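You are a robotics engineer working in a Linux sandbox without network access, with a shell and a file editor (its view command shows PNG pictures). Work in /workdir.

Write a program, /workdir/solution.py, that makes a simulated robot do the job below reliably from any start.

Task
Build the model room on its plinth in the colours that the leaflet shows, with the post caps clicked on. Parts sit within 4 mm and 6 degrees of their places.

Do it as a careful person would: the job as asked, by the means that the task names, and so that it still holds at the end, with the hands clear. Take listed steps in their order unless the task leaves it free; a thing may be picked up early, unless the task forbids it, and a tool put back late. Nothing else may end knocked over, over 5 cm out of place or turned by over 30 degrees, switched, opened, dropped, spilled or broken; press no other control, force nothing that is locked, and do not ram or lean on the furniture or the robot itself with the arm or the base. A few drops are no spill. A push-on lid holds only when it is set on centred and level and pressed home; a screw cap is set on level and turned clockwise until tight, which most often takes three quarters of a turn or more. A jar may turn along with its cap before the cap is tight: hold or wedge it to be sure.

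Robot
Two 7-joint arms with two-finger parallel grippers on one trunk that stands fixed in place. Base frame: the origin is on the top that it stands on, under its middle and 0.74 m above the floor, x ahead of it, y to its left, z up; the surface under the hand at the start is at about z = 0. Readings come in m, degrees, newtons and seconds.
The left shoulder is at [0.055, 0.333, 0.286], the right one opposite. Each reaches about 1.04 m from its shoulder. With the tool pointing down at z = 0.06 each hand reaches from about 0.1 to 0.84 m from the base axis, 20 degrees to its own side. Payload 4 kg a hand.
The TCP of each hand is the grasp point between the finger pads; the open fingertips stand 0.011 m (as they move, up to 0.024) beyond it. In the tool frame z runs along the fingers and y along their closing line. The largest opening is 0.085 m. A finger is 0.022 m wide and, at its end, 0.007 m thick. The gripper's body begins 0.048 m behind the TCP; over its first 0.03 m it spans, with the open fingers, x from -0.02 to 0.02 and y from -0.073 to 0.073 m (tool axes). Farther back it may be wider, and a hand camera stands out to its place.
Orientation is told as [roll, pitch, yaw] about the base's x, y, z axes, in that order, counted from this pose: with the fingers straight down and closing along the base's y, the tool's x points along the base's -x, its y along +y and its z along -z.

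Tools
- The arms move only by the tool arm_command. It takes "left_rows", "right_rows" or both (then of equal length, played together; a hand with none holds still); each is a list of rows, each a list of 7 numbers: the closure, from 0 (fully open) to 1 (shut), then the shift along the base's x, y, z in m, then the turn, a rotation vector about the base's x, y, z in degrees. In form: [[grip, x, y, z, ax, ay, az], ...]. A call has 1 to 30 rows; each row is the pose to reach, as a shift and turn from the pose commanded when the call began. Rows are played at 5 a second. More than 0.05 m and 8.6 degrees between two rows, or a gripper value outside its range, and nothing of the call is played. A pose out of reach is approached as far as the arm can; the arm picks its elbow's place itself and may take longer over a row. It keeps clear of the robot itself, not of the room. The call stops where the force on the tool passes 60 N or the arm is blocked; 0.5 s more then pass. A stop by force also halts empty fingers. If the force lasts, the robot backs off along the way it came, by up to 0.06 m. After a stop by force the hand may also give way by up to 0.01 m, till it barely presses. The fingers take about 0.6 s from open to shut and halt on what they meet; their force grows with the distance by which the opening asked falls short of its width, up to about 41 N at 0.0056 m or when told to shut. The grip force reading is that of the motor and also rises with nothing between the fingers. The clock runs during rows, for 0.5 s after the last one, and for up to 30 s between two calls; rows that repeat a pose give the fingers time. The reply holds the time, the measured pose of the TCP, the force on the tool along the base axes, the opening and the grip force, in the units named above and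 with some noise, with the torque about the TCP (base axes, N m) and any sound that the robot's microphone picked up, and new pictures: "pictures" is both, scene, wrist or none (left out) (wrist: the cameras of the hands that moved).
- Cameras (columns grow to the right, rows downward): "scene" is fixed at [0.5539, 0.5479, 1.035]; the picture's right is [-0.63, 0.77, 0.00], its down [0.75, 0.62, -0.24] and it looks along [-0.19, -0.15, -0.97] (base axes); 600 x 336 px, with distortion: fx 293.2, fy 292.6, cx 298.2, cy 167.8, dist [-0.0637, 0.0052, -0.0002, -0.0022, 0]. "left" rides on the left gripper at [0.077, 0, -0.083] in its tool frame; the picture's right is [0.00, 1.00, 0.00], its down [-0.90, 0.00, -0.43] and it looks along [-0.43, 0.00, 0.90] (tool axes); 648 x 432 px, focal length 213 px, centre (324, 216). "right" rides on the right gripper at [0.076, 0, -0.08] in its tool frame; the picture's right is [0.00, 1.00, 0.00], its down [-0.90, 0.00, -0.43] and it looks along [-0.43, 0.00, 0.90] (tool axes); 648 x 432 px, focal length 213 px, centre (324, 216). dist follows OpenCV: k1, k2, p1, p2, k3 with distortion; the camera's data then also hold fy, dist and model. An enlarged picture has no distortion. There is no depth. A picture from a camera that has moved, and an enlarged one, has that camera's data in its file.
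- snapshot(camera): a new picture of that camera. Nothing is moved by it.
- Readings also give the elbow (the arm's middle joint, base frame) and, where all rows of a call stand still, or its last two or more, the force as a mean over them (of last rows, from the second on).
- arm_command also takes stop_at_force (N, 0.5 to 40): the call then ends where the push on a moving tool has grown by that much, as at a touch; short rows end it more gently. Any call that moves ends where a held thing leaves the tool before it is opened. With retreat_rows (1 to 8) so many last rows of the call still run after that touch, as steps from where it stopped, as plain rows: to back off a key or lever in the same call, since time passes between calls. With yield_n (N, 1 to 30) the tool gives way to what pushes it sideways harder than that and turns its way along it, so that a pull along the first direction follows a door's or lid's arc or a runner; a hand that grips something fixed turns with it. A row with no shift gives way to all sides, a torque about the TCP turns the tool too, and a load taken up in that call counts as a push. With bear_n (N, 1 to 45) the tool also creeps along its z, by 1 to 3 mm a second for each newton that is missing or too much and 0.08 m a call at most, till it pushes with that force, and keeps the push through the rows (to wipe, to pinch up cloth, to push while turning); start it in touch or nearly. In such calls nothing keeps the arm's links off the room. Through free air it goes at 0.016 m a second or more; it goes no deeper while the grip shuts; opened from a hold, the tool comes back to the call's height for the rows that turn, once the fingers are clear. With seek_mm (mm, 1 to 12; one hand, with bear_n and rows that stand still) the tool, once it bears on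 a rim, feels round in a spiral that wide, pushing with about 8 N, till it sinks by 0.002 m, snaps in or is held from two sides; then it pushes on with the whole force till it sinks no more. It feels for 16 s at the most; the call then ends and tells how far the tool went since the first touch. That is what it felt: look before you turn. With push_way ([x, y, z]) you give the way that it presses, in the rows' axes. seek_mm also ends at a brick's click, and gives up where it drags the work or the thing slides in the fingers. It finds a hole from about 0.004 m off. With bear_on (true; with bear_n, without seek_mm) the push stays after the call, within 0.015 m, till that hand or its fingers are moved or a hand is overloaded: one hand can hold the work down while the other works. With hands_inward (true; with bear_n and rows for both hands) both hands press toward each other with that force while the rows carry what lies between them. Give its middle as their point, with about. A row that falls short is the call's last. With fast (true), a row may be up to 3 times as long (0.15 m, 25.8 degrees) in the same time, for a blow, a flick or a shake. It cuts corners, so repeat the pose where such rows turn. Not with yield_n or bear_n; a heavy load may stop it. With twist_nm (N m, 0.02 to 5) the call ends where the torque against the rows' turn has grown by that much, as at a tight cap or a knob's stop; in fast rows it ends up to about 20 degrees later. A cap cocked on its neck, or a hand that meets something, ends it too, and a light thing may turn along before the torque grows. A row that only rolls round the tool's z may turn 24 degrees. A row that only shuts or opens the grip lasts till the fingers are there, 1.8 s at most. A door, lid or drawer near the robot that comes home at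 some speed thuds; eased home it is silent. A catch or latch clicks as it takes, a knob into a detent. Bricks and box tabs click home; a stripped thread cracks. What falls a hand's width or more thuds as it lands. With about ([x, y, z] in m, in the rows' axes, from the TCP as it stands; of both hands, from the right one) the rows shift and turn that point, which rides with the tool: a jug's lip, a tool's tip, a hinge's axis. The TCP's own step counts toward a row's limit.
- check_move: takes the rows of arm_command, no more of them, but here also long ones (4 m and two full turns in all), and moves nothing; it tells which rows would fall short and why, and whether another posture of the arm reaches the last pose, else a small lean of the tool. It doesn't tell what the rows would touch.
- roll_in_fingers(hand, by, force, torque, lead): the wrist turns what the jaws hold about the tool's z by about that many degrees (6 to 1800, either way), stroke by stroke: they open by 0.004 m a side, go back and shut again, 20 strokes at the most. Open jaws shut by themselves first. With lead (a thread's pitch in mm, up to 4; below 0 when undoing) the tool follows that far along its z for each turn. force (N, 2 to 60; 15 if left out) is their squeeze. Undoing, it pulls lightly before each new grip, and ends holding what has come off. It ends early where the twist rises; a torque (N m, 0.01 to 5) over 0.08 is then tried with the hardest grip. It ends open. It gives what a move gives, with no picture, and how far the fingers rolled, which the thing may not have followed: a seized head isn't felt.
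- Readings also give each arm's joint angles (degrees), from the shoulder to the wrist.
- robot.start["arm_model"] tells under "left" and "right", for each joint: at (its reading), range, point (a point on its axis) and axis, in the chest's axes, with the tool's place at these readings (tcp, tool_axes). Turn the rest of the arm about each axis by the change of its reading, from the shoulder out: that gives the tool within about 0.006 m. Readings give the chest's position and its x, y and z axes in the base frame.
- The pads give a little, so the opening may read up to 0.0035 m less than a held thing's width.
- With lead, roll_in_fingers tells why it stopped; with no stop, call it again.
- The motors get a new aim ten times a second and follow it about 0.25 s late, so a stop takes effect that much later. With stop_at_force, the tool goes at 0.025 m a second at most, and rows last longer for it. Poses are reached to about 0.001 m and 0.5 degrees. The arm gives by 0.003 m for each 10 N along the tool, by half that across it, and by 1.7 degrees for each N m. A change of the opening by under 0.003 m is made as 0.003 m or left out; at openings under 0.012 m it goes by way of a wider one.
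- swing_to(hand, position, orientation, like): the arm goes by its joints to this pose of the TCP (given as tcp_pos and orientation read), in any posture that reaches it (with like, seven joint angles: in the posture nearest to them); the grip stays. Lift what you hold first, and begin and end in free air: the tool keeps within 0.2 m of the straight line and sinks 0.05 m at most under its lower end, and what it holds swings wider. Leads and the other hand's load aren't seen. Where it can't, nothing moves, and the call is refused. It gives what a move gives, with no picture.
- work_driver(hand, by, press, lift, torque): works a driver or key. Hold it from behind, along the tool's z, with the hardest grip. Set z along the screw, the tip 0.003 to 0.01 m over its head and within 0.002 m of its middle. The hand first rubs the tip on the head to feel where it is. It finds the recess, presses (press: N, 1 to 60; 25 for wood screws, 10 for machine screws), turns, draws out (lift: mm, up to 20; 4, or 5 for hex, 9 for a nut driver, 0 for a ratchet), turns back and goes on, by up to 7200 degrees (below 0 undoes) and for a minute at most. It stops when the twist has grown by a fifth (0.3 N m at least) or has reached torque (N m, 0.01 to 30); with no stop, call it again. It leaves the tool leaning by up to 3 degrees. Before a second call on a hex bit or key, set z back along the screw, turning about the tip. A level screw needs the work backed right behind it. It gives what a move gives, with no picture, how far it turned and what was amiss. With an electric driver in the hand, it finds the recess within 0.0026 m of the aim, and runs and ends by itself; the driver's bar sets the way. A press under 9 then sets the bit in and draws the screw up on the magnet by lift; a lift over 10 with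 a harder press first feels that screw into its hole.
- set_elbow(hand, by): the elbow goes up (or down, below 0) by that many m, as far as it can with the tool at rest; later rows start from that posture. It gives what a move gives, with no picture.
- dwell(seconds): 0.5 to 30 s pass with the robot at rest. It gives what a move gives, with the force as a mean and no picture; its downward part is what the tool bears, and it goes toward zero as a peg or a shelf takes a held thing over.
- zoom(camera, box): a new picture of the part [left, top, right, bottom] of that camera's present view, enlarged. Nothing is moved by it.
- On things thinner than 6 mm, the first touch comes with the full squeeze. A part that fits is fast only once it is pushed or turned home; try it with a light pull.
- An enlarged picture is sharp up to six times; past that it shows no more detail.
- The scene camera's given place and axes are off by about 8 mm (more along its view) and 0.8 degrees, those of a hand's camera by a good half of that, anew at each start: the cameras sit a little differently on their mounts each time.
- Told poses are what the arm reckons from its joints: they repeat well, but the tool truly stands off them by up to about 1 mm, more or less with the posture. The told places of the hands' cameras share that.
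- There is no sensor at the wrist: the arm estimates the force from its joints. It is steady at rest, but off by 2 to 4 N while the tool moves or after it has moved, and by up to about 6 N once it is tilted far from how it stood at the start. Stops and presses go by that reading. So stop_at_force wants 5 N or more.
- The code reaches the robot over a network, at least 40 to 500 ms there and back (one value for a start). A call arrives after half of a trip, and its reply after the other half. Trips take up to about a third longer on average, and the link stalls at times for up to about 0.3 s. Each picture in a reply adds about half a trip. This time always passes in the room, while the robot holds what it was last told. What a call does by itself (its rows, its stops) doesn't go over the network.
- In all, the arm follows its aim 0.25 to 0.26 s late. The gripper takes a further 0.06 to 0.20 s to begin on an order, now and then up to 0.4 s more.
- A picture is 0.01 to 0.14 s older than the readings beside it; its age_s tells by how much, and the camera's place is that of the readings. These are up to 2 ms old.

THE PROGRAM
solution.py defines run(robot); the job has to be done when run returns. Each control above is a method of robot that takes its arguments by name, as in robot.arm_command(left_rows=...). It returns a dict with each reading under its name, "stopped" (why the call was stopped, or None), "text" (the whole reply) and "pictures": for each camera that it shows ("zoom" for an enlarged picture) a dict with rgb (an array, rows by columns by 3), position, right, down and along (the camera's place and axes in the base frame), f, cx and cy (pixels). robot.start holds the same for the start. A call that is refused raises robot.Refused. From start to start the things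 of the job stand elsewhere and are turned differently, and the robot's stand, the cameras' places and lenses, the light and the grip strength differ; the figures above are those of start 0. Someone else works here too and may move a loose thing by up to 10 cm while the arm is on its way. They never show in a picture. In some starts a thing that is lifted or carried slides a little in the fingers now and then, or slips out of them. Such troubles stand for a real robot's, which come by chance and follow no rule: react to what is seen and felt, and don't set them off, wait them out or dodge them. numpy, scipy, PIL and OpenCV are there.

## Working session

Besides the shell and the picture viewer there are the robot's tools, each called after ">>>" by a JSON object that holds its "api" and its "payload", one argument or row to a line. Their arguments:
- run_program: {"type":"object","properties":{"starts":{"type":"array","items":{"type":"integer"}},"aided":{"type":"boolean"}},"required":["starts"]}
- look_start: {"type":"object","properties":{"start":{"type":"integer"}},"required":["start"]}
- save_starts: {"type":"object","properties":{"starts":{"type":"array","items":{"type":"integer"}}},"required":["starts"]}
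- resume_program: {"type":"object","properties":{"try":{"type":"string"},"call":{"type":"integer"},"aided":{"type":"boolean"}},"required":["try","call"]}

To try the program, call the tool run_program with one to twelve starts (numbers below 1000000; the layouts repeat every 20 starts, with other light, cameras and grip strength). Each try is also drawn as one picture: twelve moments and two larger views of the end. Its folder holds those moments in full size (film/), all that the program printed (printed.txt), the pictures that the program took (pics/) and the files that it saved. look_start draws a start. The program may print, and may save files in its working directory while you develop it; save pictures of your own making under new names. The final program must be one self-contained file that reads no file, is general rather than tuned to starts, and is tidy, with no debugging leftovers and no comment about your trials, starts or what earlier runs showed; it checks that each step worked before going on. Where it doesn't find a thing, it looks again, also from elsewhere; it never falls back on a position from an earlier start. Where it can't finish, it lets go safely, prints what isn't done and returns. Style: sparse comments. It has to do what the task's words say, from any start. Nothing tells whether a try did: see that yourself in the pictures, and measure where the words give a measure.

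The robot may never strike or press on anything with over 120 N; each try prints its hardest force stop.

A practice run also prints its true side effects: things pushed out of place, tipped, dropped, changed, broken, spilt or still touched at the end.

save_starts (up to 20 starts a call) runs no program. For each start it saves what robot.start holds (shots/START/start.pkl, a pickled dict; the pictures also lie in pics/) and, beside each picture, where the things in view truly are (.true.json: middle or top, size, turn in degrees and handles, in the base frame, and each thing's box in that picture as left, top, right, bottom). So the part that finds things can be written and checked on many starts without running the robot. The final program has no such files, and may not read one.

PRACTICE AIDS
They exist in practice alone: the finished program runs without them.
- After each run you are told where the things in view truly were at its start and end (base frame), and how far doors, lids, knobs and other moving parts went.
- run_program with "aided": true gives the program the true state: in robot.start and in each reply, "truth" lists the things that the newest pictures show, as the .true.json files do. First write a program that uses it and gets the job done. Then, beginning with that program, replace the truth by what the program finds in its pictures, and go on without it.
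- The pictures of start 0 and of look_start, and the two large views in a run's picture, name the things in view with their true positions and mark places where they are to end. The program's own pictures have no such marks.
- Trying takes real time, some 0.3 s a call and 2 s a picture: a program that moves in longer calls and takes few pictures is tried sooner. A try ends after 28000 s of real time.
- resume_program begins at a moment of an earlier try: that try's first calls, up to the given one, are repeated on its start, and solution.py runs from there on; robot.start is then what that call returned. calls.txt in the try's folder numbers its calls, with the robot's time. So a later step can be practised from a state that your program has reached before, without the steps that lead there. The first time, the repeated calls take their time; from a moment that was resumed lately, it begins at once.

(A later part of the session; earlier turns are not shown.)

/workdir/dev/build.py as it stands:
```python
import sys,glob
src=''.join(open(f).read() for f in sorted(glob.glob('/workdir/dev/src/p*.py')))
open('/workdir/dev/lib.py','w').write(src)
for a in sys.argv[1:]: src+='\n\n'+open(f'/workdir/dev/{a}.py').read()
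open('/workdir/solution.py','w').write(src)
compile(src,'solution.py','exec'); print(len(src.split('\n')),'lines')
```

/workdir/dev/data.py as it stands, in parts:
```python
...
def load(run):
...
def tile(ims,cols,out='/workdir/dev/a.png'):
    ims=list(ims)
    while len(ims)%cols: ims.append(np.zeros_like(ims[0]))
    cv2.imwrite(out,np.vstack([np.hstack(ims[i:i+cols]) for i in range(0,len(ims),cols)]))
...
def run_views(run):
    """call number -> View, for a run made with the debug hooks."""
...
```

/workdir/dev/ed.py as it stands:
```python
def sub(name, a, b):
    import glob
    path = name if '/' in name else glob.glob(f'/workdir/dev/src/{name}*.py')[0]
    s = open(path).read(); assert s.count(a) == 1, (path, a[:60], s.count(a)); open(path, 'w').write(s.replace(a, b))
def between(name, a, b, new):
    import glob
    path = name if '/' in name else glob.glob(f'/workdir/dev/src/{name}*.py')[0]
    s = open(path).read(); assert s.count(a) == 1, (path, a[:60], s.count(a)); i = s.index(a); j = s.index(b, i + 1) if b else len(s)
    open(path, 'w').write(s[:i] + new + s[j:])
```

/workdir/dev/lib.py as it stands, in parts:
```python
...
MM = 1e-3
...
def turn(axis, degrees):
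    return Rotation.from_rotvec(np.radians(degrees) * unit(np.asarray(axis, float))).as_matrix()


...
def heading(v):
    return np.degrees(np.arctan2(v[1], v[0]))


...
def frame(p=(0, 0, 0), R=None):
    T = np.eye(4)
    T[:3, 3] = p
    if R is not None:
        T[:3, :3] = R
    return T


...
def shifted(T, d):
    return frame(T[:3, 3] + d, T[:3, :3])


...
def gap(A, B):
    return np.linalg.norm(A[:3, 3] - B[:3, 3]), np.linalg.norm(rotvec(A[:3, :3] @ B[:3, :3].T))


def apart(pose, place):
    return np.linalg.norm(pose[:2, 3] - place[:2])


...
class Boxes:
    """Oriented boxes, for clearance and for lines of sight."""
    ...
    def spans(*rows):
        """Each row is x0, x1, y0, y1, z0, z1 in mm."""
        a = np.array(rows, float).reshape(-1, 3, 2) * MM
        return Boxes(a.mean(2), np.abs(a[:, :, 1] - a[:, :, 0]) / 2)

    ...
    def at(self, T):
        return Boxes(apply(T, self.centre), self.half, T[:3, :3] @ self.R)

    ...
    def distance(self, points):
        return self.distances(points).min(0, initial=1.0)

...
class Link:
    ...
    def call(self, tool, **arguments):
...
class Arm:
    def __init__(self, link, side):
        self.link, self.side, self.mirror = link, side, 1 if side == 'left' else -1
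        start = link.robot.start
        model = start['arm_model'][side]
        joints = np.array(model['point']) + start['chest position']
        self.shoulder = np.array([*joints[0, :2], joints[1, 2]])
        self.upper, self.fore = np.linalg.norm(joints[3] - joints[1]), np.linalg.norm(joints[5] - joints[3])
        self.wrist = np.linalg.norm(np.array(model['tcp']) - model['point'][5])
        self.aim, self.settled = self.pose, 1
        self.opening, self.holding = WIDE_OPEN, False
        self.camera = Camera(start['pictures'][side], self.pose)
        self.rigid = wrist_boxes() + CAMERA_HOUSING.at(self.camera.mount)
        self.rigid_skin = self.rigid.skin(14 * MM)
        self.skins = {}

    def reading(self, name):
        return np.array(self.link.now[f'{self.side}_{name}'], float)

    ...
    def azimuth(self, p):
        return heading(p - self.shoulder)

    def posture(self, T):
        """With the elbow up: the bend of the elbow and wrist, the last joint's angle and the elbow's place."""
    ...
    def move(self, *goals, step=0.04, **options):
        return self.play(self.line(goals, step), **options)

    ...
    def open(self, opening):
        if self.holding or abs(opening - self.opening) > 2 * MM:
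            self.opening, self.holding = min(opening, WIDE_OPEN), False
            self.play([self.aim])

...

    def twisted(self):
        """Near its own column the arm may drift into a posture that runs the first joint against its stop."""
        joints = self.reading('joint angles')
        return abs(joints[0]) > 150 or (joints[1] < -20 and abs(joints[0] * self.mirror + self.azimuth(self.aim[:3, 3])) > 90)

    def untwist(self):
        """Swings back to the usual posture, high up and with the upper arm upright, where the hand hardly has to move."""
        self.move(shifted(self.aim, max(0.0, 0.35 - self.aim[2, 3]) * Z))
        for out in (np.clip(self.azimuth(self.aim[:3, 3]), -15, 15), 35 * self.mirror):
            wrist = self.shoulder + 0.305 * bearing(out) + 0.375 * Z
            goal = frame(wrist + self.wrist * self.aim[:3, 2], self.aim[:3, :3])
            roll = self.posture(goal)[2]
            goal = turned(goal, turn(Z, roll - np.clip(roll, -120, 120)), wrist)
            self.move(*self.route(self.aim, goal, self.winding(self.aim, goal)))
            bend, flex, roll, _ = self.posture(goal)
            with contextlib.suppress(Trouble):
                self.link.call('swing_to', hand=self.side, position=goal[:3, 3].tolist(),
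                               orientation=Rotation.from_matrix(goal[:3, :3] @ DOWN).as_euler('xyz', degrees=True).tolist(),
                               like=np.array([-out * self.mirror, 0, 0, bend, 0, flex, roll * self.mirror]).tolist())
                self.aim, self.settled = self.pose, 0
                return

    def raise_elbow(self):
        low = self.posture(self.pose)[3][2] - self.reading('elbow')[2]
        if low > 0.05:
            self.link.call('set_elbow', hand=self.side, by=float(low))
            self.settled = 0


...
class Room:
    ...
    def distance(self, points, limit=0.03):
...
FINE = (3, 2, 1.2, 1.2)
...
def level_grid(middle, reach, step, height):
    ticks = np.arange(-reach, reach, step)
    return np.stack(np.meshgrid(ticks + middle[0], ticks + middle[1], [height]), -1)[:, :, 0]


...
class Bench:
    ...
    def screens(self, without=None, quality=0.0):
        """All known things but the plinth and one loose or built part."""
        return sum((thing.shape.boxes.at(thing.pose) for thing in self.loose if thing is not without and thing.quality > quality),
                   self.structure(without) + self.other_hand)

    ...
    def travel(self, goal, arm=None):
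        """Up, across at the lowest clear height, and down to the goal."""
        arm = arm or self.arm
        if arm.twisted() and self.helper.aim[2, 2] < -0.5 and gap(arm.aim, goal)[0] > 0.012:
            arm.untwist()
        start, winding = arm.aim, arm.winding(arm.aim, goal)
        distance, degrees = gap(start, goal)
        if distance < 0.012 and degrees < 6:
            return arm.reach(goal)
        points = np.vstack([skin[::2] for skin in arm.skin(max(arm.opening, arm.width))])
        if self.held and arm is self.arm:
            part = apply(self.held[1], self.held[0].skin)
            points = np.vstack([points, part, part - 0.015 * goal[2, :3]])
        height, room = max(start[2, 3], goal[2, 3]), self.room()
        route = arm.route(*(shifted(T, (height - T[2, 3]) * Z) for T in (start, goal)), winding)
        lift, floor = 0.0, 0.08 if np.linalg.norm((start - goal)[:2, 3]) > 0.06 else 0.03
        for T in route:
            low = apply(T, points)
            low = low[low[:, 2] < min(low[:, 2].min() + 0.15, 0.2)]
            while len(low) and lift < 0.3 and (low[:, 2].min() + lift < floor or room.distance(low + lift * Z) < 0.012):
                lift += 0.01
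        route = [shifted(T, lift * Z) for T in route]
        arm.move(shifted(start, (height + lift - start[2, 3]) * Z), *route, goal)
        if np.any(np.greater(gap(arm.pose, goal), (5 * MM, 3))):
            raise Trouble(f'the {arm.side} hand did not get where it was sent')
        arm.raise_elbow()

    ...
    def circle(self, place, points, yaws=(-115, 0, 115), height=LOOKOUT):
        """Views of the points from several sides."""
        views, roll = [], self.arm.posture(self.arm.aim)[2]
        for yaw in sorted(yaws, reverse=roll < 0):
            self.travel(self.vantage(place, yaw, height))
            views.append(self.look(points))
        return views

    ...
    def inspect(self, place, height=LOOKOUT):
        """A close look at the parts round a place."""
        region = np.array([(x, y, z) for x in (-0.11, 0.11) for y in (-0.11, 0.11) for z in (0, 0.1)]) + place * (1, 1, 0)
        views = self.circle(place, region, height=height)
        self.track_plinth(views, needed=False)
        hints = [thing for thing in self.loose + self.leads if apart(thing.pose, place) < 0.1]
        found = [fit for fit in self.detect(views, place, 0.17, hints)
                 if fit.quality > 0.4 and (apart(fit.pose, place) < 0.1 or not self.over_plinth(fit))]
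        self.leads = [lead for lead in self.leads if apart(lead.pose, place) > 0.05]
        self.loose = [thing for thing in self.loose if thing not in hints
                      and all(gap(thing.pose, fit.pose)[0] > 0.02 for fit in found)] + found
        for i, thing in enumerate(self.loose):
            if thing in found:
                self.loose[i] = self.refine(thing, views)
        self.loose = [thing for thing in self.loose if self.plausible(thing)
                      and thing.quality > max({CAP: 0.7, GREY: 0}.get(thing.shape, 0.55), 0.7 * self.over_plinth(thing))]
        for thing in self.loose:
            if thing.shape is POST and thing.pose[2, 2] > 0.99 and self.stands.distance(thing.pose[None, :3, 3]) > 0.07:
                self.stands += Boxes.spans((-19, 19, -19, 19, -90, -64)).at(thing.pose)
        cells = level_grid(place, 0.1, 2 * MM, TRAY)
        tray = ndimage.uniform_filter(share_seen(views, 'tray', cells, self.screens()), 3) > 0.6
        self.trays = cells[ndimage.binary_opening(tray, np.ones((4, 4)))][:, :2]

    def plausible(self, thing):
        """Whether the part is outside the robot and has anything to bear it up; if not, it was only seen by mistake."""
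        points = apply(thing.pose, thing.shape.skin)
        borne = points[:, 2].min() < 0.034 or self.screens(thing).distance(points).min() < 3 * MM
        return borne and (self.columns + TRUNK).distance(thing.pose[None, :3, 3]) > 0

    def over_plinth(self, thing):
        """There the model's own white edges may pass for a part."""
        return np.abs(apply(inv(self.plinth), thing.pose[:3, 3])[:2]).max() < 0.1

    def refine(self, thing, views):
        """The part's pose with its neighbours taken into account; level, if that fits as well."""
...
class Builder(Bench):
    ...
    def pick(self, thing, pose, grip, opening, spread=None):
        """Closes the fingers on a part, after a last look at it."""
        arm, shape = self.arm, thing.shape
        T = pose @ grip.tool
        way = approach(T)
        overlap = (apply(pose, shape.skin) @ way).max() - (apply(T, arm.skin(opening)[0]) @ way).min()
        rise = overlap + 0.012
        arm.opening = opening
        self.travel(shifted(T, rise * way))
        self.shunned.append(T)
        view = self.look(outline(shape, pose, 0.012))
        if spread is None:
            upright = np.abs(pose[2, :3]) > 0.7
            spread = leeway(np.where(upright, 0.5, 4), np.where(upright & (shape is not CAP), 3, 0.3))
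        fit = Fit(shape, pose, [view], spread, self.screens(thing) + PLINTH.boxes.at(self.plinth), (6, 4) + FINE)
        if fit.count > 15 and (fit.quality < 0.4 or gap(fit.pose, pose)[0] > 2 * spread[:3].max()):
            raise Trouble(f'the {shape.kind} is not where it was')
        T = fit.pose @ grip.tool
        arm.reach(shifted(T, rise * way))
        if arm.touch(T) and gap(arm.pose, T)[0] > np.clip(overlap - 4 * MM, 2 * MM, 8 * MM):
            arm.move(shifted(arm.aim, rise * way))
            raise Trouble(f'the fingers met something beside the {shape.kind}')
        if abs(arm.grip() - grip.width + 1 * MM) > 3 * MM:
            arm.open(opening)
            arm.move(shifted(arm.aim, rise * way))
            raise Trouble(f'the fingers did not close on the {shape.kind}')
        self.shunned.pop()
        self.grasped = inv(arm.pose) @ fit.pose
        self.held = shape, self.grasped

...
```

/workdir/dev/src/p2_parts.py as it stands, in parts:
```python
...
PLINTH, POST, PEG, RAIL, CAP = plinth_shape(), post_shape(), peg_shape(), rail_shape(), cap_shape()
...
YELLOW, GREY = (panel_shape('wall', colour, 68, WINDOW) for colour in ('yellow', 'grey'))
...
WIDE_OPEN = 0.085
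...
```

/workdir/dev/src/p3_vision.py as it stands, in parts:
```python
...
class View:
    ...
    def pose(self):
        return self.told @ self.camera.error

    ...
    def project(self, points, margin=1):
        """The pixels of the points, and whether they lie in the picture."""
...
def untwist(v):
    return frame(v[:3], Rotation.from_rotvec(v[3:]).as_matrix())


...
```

View /workdir/dev/a.png

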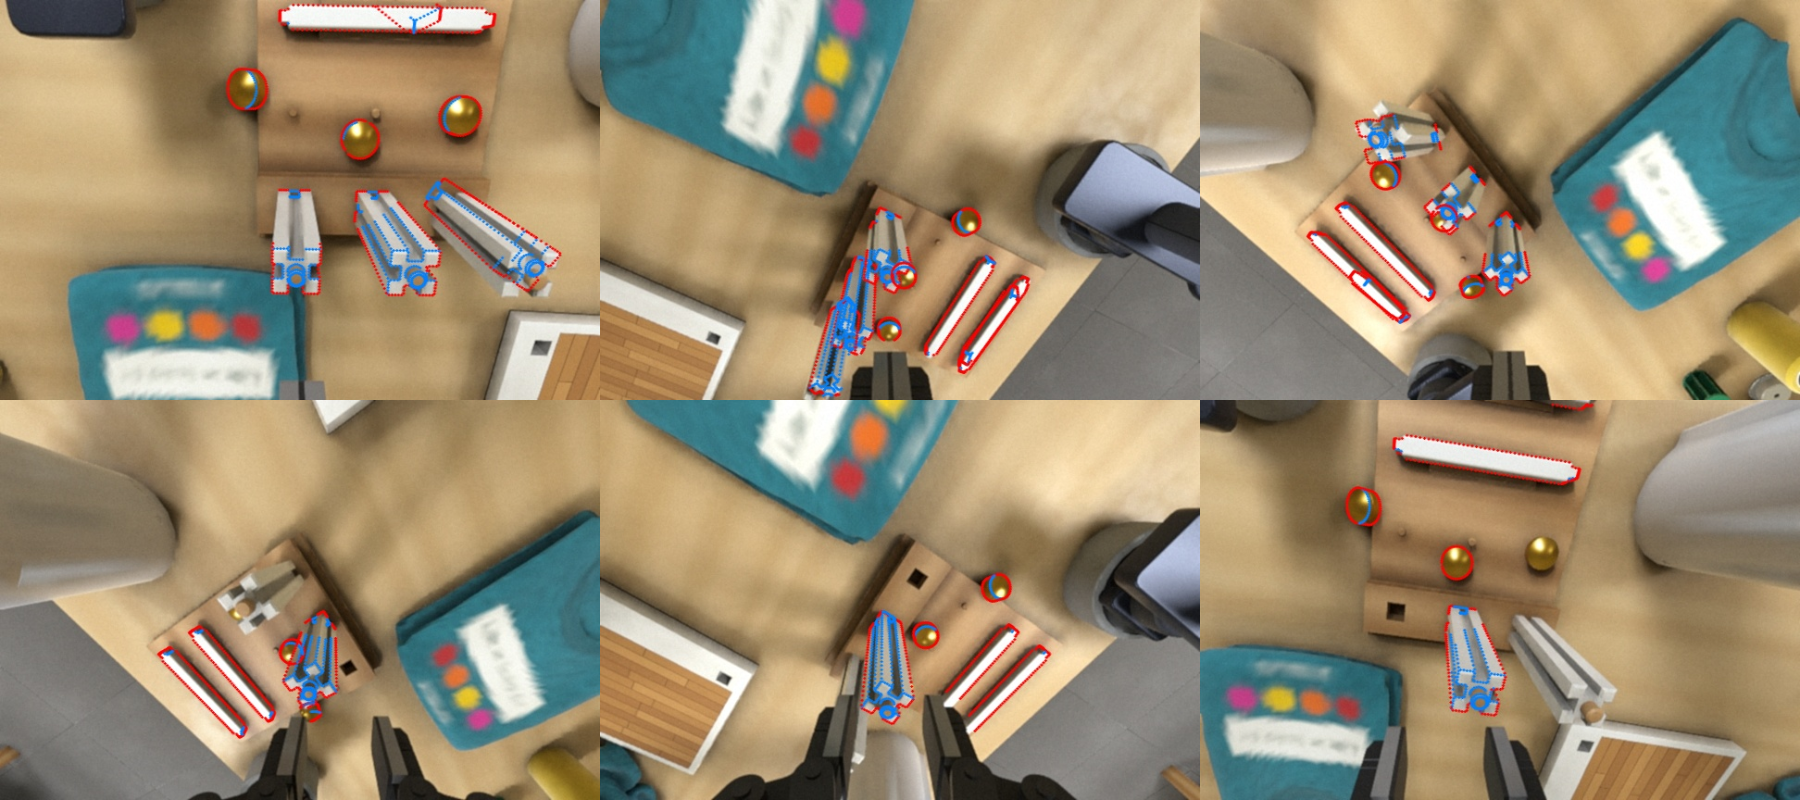

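```bash
cd /workdir; sed -n 1,60p dev/data.py | cut -c1-180; awk '/=========== post cap 3/{f=1} f' runs/036_start75/log.txt | cut -c1-190 | head -60
```

```text
import sys,glob,pickle,json,time
sys.path.insert(0,'/workdir/dev')
from lib import *
import lib
RUNS=sorted(glob.glob('/workdir/runs/01[123]_start*'))
class FakeRobot:
    pass
def readpic(f):
    p=json.load(open(f[:-4]+'.json')); p['rgb']=cv2.imread(f)[...,::-1].copy(); return p
def load(run):
    m=pickle.load(open(run+'/meta.pkl','rb'))
    st=m['start']; st['pictures']={k:readpic(f'{run}/pics/000_{k}.png') for k in ('left','right','scene')}
    r=FakeRobot(); r.start=st; link=Link(r); arms={s:Arm(link,s) for s in ('left','right')}
    fs=sorted(glob.glob(run+'/pics/*.png'))[3:]
    views=[]; truth={}
    for s,f in zip(m['shots'],fs):
        a=arms[s['side']]; p=dict(s['pic']); p['rgb']=cv2.imread(f)[...,::-1].copy()
        v=View(p,a.camera,(finger_boxes(s['width'])+palm_boxes(s['width'])).at(s['tool'])); v.tag=s['tag']; v.tool=s['tool']; views.append(v)
        for t in s['truth'] or []:
            if 'centre' in t: truth[(t['name'],tuple(np.round(np.array(t['centre'])/.01)))]=t
    tr=[]
    for t in truth.values():
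        if not any(u['name']==t['name'] and np.linalg.norm(np.subtract(u['centre'],t['centre']))<.006 for u in tr): tr.append(t)
    return dict(start=st,arms=arms,arm=a,views=views,truth=tr,name=run.split('start')[-1])
NAMES={'model plinth':PLINTH,'grooved post':POST,'green dado panel':GREEN,'blue dado panel':BLUE,'dado rail':RAIL,'yellow window wall':YELLOW,'pink clock wall':PINK,'post cap':CAP,
def true_pose(t):
    c=np.array(t['centre'],float); sh=NAMES[t['name']]
    if sh is PLINTH: c[2]-=.011
    if sh is POST: c[2]+=.005
    R=turn(Z,t['yaw'])
    if sh is RAIL and t['tilt']>80: R=R@turn(X,90)
    return frame(c,R)
def draw(view,items,screens=None,scale=1,im=None):
    im=cv2.resize(view.rgb[...,::-1],None,fx=scale,fy=scale,interpolation=cv2.INTER_CUBIC) if im is None else im
    for sh,pose in items:
        _,_,px,_,_,ends=visible_edges(sh,pose,view,screens or Boxes())
        for p,e in zip(px,ends):
            cv2.circle(im,tuple(int(v) for v in ((p+.5)*scale-.5)*16),12,(0,0,255) if e else (255,128,0),-1,cv2.LINE_AA,4)
    return im
def tile(ims,cols,out='/workdir/dev/a.png'):
    ims=list(ims)
    while len(ims)%cols: ims.append(np.zeros_like(ims[0]))
    cv2.imwrite(out,np.vstack([np.hstack(ims[i:i+cols]) for i in range(0,len(ims),cols)]))
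def scatter(sets,xr,yr,xs,ys,W=700,H=480):
    im=np.full((H,W,3),255,np.uint8)
    fx=lambda x:((x-xr[0])/(xr[1]-xr[0])*W); fy=lambda y:(H-(y-yr[0])/(yr[1]-yr[0])*H)
    for x in np.arange(xr[0],xr[1],xs): cv2.line(im,(int(fx(x)),0),(int(fx(x)),H),(220,220,220)); cv2.putText(im,f'{x:g}',(int(fx(x))+2,H-3),0,.4,(0,0,0))
    for y in np.arange(yr[0],yr[1],ys): cv2.line(im,(0,int(fy(y))),(W,int(fy(y))),(220,220,220)); cv2.putText(im,f'{y:.2g}',(2,int(fy(y))-2),0,.4,(0,0,0))
    for x,y,c in sets:
        u,v=fx(x).astype(int),fy(y).astype(int); k=(u>=0)&(u<W)&(v>=0)&(v<H); im[v[k],u[k]]=c
    return im
def prepared(run):
    d=load(run); cam=d['arm'].camera
    cam.error,cam.balance,d['plinth']=pickle.load(open('/workdir/dev/cal.pkl','rb'))[d['name']]
    return d
def err(sh,pose,d):
    ts=[t for t in d['truth'] if NAMES.get(t['name']) is sh]
    if not ts: return 999,0,None
    t=min(ts,key=lambda t:np.linalg.norm(true_pose(t)[:3,3]-pose[:3,3])); T=true_pose(t)
    a=min(gap(pose@F,T)[1] for F in sh.flips) if (t['tilt']<2 or t['tilt']==90) and sh is not CAP else abs(angle(pose[:3,2],Z)-t['tilt'])
[425] do =========== post cap 3 t=832 cpu=97
[431]  inspect -> 
       cap/gol q0.99 s0.76 n144 (270.3,497.2,7.8)y-0.0t0.0 true(271,497,9)y93t0
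[431]  pick cap/gol q0.99 s0.76 n144 (270.3,497.2,7.8)y-0.0t0.0 true(271,497,9)y93t0 grip(-2,0,19) pitch5 cost1.0 open40
[437]   !! pick Trouble('the fingers met something beside the cap')
[440] do =========== post cap 3 t=866 cpu=105
[446]  inspect -> 
       cap/gol q1.04 s0.82 n156 (270.3,497.1,7.8)y-0.3t5.9 true(271,497,9)y93t0
[446]  pick cap/gol q1.04 s0.82 n156 (270.3,497.1,7.8)y-0.3t5.9 true(271,497,9)y93t0 grip(0,0,19) pitch0 cost0.9 open40
[448]   !! pick Trouble('the cap is not where it was')
[451] do =========== post cap 3 t=897 cpu=112
[457]  inspect -> 
       cap/gol q0.99 s0.77 n144 (270.3,497.3,8.2)y-0.0t0.0 true(271,497,9)y93t0
[457]  pick cap/gol q0.99 s0.77 n144 (270.3,497.3,8.2)y-0.0t0.0 true(271,497,9)y93t0 grip(-2,0,19) pitch5 cost1.0 open40
[463]   !! pick Trouble('the fingers met something beside the cap')
[466] do =========== post cap 3 t=930 cpu=120
[472]  inspect -> 
       cap/gol q1.04 s0.81 n156 (270.2,497.0,8.2)y-0.9t7.1 true(271,497,9)y93t0
[472]  pick cap/gol q1.04 s0.81 n156 (270.2,497.0,8.2)y-0.9t7.1 true(271,497,9)y93t0 grip(0,0,20) pitch0 cost1.2 open40
[474]   !! pick Trouble('the cap is not where it was')
[477] do =========== post cap 3 t=958 cpu=127
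[483]  inspect -> 
       cap/gol q1.00 s0.78 n144 (270.2,497.0,7.8)y-0.0t0.0 true(271,497,9)y93t0
[483]  pick cap/gol q1.00 s0.78 n144 (270.2,497.0,7.8)y-0.0t0.0 true(271,497,9)y93t0 grip(2,0,19) pitch5 cost1.0 open40
[490]   !! pick Trouble('the fingers met something beside the cap')
[493] do =========== post cap 3 t=997 cpu=135
[499]  inspect -> 
       cap/gol q1.01 s0.77 n144 (270.3,497.2,7.7)y0.0t0.0 true(271,497,9)y93t0
[499]  pick cap/gol q1.01 s0.77 n144 (270.3,497.2,7.7)y0.0t0.0 true(271,497,9)y93t0 grip(-2,0,19) pitch5 cost1.0 open40
[505]   !! pick Trouble('the fingers met something beside the cap')
[508] do =========== post cap 3 t=1028 cpu=142
[514]  inspect -> 
       cap/gol q1.01 s0.78 n156 (270.1,497.0,8.4)y-0.4t5.2 true(271,497,9)y93t0
[514]  pick cap/gol q1.01 s0.78 n156 (270.1,497.0,8.4)y-0.4t5.2 true(271,497,9)y93t0 grip(7,0,23) pitch15 cost3.8 open40
[520]   !! pick Trouble('the fingers met something beside the cap')
[523] do =========== post cap 3 t=1056 cpu=147
[529]  inspect -> 
       cap/gol q1.00 s0.78 n144 (270.4,497.1,8.9)y0.0t0.0 true(271,497,9)y93t0
[529]  pick cap/gol q1.00 s0.78 n144 (270.4,497.1,8.9)y0.0t0.0 true(271,497,9)y93t0 grip(0,0,23) pitch0 cost3.3 open40
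[534]  pick -> w0.0239
[538]  measure_hold -> cap/gol q1.10 s0.87 n68 (321.3,248.9,192.5)y100.8t0.3 true(322,249,192)y119t0 hold(-1.4,0.0,23.1)(0.1,-0.4,0.1)
[538]  measure_pegs -> (-72.0,-71.8)
[544]  set_on -> True tcp(322.6,247.6,181.1) seat(321.7,247.8,179.4) () true(323,248,158)y119t0
[552]  find_in_place -> off(0.1,-0.3,1.4)t0.3 seat(321.4,248.3,156.4) true(322,248,158)y119t0
[554]    > arm l stop=7 (321.9,248.1,190.2) F (-1.4,0.2,1.5) w 0.0 TOUCH snap
[564]  press_home -> 0.8 clicks1 true(322,248,158)y119t0
[564] check ===========
[570]  find_in_place -> off(0.8,0.1,-0.3)t0.6 seat(307.7,318.9,112.0) true(308,319,112)y101t0
[570]  find_in_place -> off(-0.9,0.2,0.2)t0.4 seat(364.5,403.4,112.0) true(364,403,112)y-169t0
[570]  find_in_place -> off(0.2,-0.0,0.1)t0.4 seat(293.9,389.6,156.5) true(294,390,157)y-49t0
[570]  find_in_place -> off(-0.1,0.1,0.2)t0.6 seat(435.2,417.2,156.4) true(436,417,157)y86t0
[570]  find_in_place -> off(0.4,0.0,1.1)t0.5 seat(321.5,248.3,156.5) true(322,248,158)y119t0
[570] check -> SCORE t=1132 0.6/0 0.4/0 0.6/0 0.4/0 0.4/0 0.4/0 0.7/0 0.4/0 1.4/0 0.8/0 0.7/0 1.6/0
```

```bash
cd /workdir; awk -F'[][]' '$2>=432 && $2<=534' runs/036_start75/moves.txt | grep -E "stop=|TOUCH" | cut -c1-150; python3 - <<'EOF'
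import sys; sys.path.insert(0,'/workdir/dev')
from data import *
V=run_views('036_start75')
ks=[k for k in V if 425<k<=535]
pick=[k for k in ks if k in (427,429,431,433,448,459,485,501,516,531)]
print(ks)
tile([cv2.resize(V[k].rgb[...,::-1],(400,267)) for k in pick[:10]],5)
EOF
```

```text
[435] arm l stop=7 (272.2,497.8,50.1) F (-0.9,-0.7,2.7) w 0.0401 TOUCH  J(-22,29,23,134,-26,26,22)
[461] arm l stop=7 (271.8,497.4,50.2) F (0.0,-0.3,3.4) w 0.0401 TOUCH  J(-14,30,29,135,-28,26,51)
[488] arm l stop=7 (273.0,498.0,50.2) F (0.9,0.0,1.7) w 0.0401 TOUCH  J(-6,32,39,136,-37,27,-104)
[503] arm l stop=7 (272.1,497.8,50.2) F (0.8,0.7,2.1) w 0.0401 TOUCH  J(-10,30,33,136,-31,23,83)
[518] arm l stop=7 (273.4,493.3,48.6) F (0.3,-0.7,3.1) w 0.0401 TOUCH  J(-4,29,29,141,-16,13,-60)
[533] arm l stop=7 (270.7,496.4,32.0) F (0.6,-1.0,1.2) w 0.0401   J(-31,30,10,140,-24,12,168)
[427, 429, 431, 433, 442, 444, 446, 448, 453, 455, 457, 459, 468, 470, 472, 474, 479, 481, 483, 486, 495, 497, 499, 501, 510, 512, 514, 516, 525, 527, 529, 531]
```

View /workdir/dev/a.png

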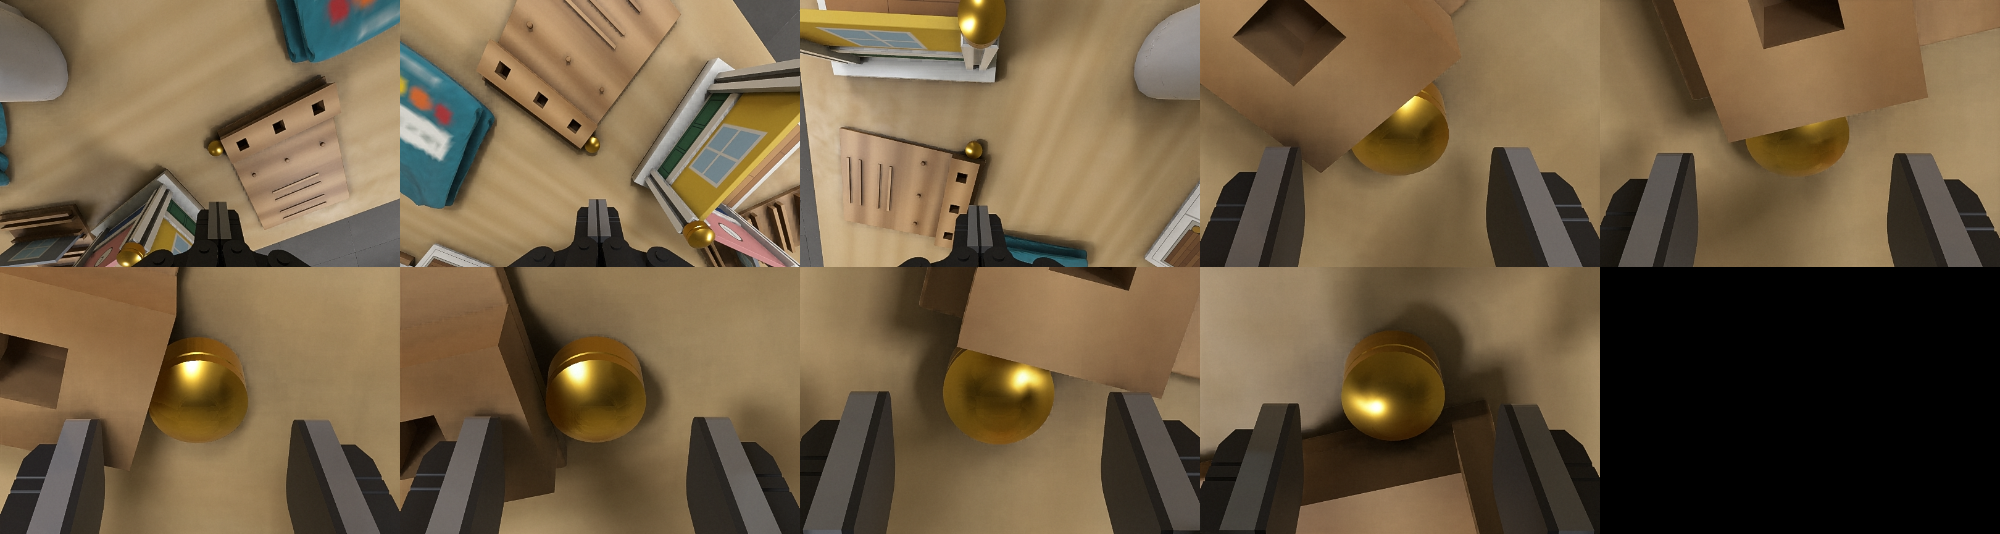

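```bash
cd /workdir; python3 - <<'EOF'
import sys; sys.path.insert(0,'/workdir/dev')
from data import *
import json,glob
for f in glob.glob('/workdir/shots/15/pics/*.true.json')[:1]+glob.glob('/workdir/shots/11/pics/*.true.json'):
    for t in json.load(open(f)) if isinstance(json.load(open(f)),list) else json.load(open(f)).get('things',[]):
        if 'rack' in t['name']: print({k:t[k] for k in t if k!='box'})
V=run_views('036_start75')
ims=[]
for k in (427,429,431,486,501,531):
    v=V[k]; im=cv2.resize(v.rgb[...,::-1],None,fx=1,fy=1).copy()
    for hw,hl,z,c in ((19,81,26,(0,0,255)),):
        P=np.array([(280+a*hw,590+b*hl,z) for a,b in ((-1,-1),(1,-1),(1,1),(-1,1))])*MM
        for a,b in zip(P,np.roll(P,1,0)):
            px,ins=v.project(a+np.linspace(0,1,160)[:,None]*(b-a))
            for p in px[ins]: cv2.circle(im,tuple(int(x*16) for x in p),14,c,-1,cv2.LINE_AA,4)
    ims.append(im)
tile(ims,3)
EOF
```

```text
{'name': 'wall panel rack', 'centre': [0.325, 0.116, 0.01], 'size': [0.15, 0.21, 0.02], 'yaw': 72.0, 'tilt': 0, 'foot_top_z': [0.0, 0.02]}
{'name': 'post rack', 'centre': [0.355, 0.59, 0.014], 'size': [0.16, 0.21, 0.027], 'yaw': 90.0, 'tilt': 0, 'foot_top_z': [0.0, 0.027]}
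{'name': 'wall panel rack', 'centre': [0.333, 0.075, 0.01], 'size': [0.15, 0.21, 0.02], 'yaw': 86.0, 'tilt': 0, 'foot_top_z': [0.0, 0.02]}
{'name': 'post rack', 'centre': [0.355, 0.59, 0.014], 'size': [0.16, 0.21, 0.027], 'yaw': 90.0, 'tilt': 0, 'foot_top_z': [0.0, 0.027]}
{'name': 'wall panel rack', 'centre': [0.333, 0.075, 0.01], 'size': [0.15, 0.21, 0.02], 'yaw': 86.0, 'tilt': 0, 'foot_top_z': [0.0, 0.02]}
{'name': 'post rack', 'centre': [0.355, 0.59, 0.014], 'size': [0.16, 0.21, 0.027], 'yaw': 90.0, 'tilt': 0, 'foot_top_z': [0.0, 0.027]}
{'name': 'wall panel rack', 'centre': [0.333, 0.075, 0.01], 'size': [0.15, 0.21, 0.02], 'yaw': 86.0, 'tilt': 0, 'foot_top_z': [0.0, 0.02]}
```

View /workdir/dev/a.png

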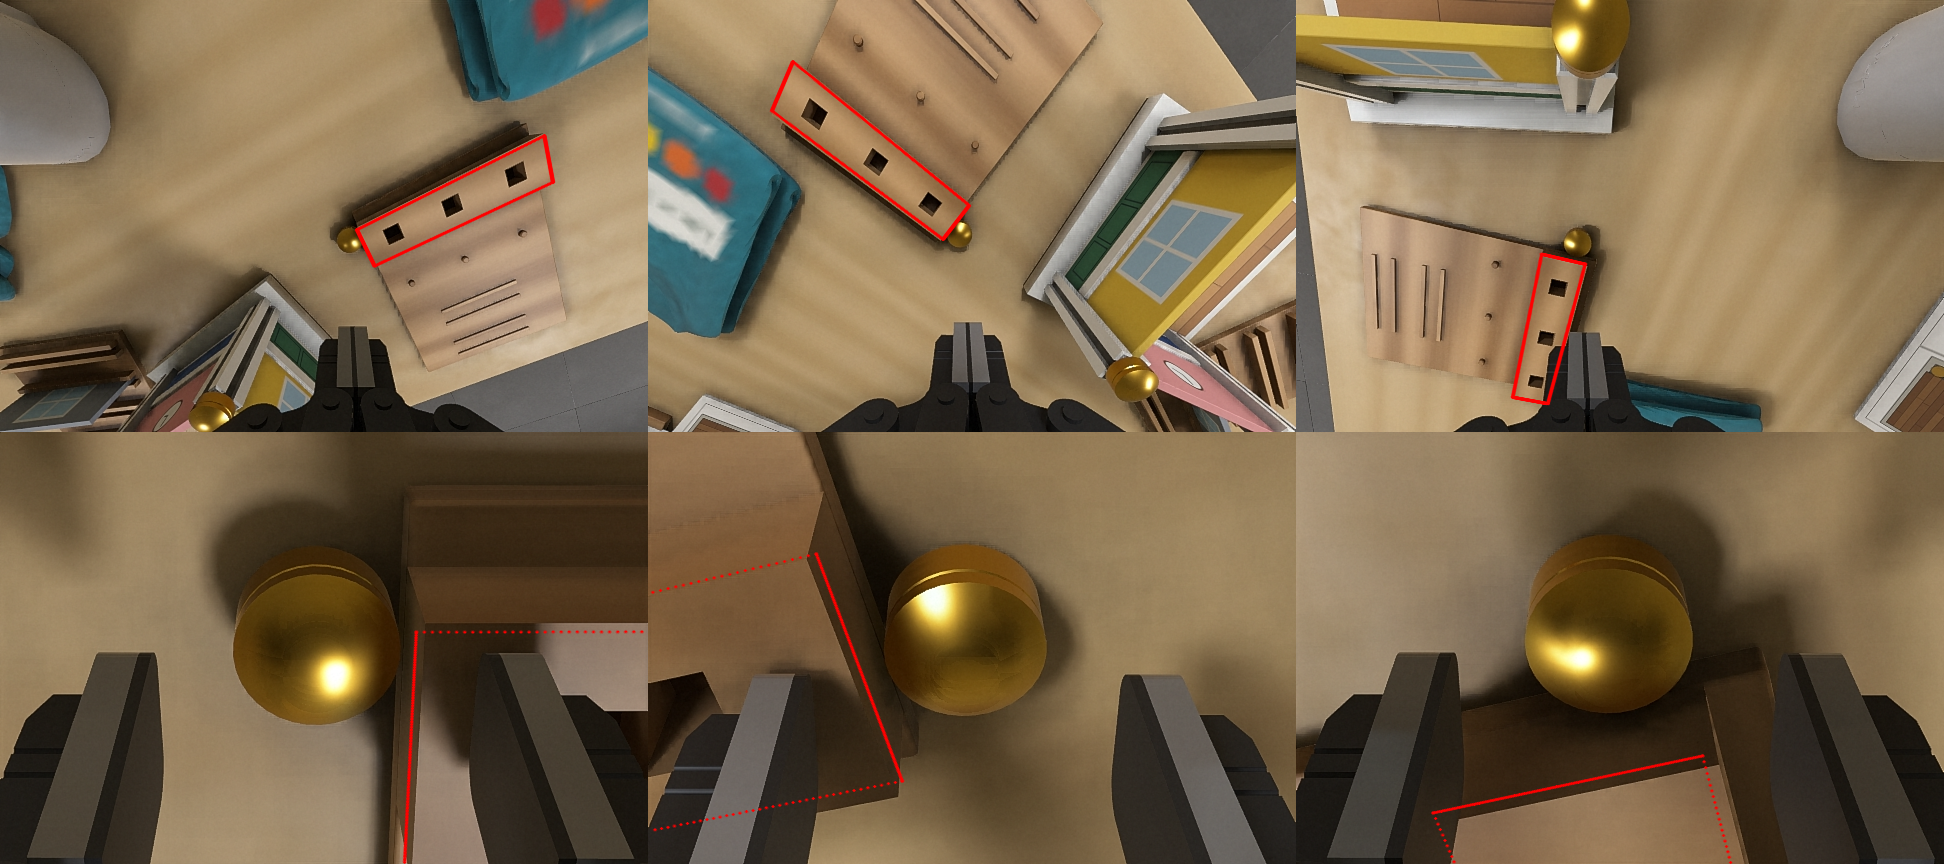

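```bash
cd /workdir; python3 - <<'EOF'
import re,glob,numpy as np,collections
tot=0;bad=[]
for f in sorted(glob.glob('runs/0[23]*_start*/moves.txt')):
    prev={}
    for l in open(f):
        m=re.search(r'^\[(\d+)\] (\w+) (\w) .*J\(([^)]*)\)',l)
        if not m: continue
        J=np.array(eval(m.group(4)))
        if m.group(2)=='set':
            tot+=1; by=float(re.search(r'by=([\d.]+)',l).group(1))
            if m.group(3) in prev and np.abs(J-prev[m.group(3)]).max()<6: bad.append((f.split('/')[1],m.group(1),m.group(3),round(by,2),J.tolist()))
        prev[m.group(3)]=J
print(tot,len(bad))
for b in bad[:30]: print(b)
EOF
grep -h "did not get where" runs/0[23][0369]_start*/printed.txt | sort | uniq -c; grep -c untwist runs/03[036]_start*/log.txt | grep -v ":0"
```

```text
191 3
('033_start65', '416', 'l', 0.07, [-175, -38, -101, 104, -39, 72, 158])
('036_start161', '164', 'l', 0.22, [105, 61, 143, 123, -34, 109, -24])
('036_start161', '167', 'l', 0.21, [105, 61, 142, 123, -34, 108, 90])
      1 green dado panel: the right hand did not get where it was sent
      1 last check: the left hand did not get where it was sent
      2 left dado rail: the left hand did not get where it was sent
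     12 post 3: the left hand did not get where it was sent
runs/030_start56/log.txt:2
runs/030_start61/log.txt:2
runs/033_start65/log.txt:2
runs/033_start66/log.txt:2
runs/033_start76/log.txt:4
runs/036_start141/log.txt:2
runs/036_start96/log.txt:2
```

```bash
cd /workdir/dev && cat > e68.py <<'EOF'
from ed import *
sub('p4', "self.aim, self.settled = self.pose, 1\n        self.opening, self.holding = WIDE_OPEN, False", "self.aim, self.settled, self.stuck = self.pose, 1, False\n        self.opening, self.holding = WIDE_OPEN, False")
between('p4', "    def twisted(self):", "    def untwist(self):", '''    def sag(self):
        return self.posture(self.pose)[3][2] - self.reading('elbow')[2]

    def twisted(self):
        """Near its own column the arm may drift into a posture that runs a joint against its stop."""
        joints = self.reading('joint angles')
        flipped = joints[1] < -20 and abs(joints[0] * self.mirror + self.azimuth(self.aim[:3, 3])) > 90
        return self.stuck or flipped or abs(joints[0]) > 150 or self.sag() > 0.12

''')
sub('p4', """        self.move(shifted(self.aim, max(0.0, 0.35 - self.aim[2, 3]) * Z))
""", """        self.stuck = False
        self.move(shifted(self.aim, max(0.0, 0.35 - self.aim[2, 3]) * Z))
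""")
sub('p4', """        low = self.posture(self.pose)[3][2] - self.reading('elbow')[2]
        if low > 0.05:
            self.link.call('set_elbow', hand=self.side, by=float(low))
""", """        if self.sag() > 0.05:
            self.link.call('set_elbow', hand=self.side, by=float(self.sag()))
""")
sub('p6', """        if np.any(np.greater(gap(arm.pose, goal), (5 * MM, 3))):
            raise""", """        arm.stuck = np.any(np.greater(gap(arm.pose, goal), (5 * MM, 3)))
        if arm.stuck:
            raise""")
between('p6', "        self.leads = [lead for lead in self.leads if apart(lead.pose, place) > 0.05]", "        cells = level_grid(place, 0.1", '''        self.loose = [thing for thing in self.loose if thing not in hints
                      and all(gap(thing.pose, fit.pose)[0] > 0.02 for fit in found)] + found
        for i, thing in enumerate(self.loose):
            if thing in found:
                self.loose[i] = self.refine(thing, views)
        self.loose = [thing for thing in self.loose if self.plausible(thing)
                      and thing.quality > max({CAP: 0.7, GREY: 0}.get(thing.shape, 0.55), 0.7 * self.over_plinth(thing))]
        self.leads = [lead for lead in dict.fromkeys(self.leads + hints + found) if apart(lead.pose, place) > 0.04
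                      and all(gap(lead.pose, thing.pose)[0] > 0.02 for thing in self.loose) and not self.over_plinth(lead)]
        self.note_stands()
''')
sub('p6', "    def plausible(self, thing):", '''    def note_stands(self):
        """The block that the posts stand in is hard to see, but their row shows where it is."""
        feet = [thing.pose[:3, 3] * (1, 1, 0) for thing in self.loose if thing.shape is POST and thing.pose[2, 2] > 0.99]
        for foot, other in itertools.product(feet, feet + list(self.stands.centre * (1, 1, 0))):
            if abs(np.linalg.norm(other - foot) - 0.054) < 3 * MM and self.stands.distance(foot[None]) > 5 * MM:
                self.stands += Boxes.spans((-26, 26, -19, 19, 0, 27)).at(frame(foot, turn(Z, heading(other - foot))))

    def plausible(self, thing):''')
sub('p7', "self.screens(thing) + PLINTH.boxes.at(self.plinth), (6, 4) + FINE)", "self.screens(thing) + self.stands + PLINTH.boxes.at(self.plinth), (6, 4) + FINE)")
EOF
python3 e68.py; cd ..; python3 dev/build.py; grep -n "def run_views" -A22 dev/data.py | cut -c1-200
```

```text
2077 lines
62:def run_views(run):
63-    """call number -> View, for a run made with the debug hooks."""
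64-    d = f'/workdir/runs/{run}'
65-    meta = pickle.load(open(d + '/meta.pkl', 'rb'))
66-    fs = sorted((f for f in glob.glob(d + '/pics/*.png') if '/000_' not in f), key=lambda f: int(f.split('/')[-1].split('_')[0]))
67-    out = {}
68-    for m, f in zip(meta, fs):
69-        p = readpic(f); cam = Camera(p); cam.error, cam.balance = m['error'], m['balance']
70-        v = View(p, cam, (finger_boxes(m['width']) + palm_boxes(m['width'])).at(m['tool'])); v.m = m; out[m['n']] = v
71-    return out
```

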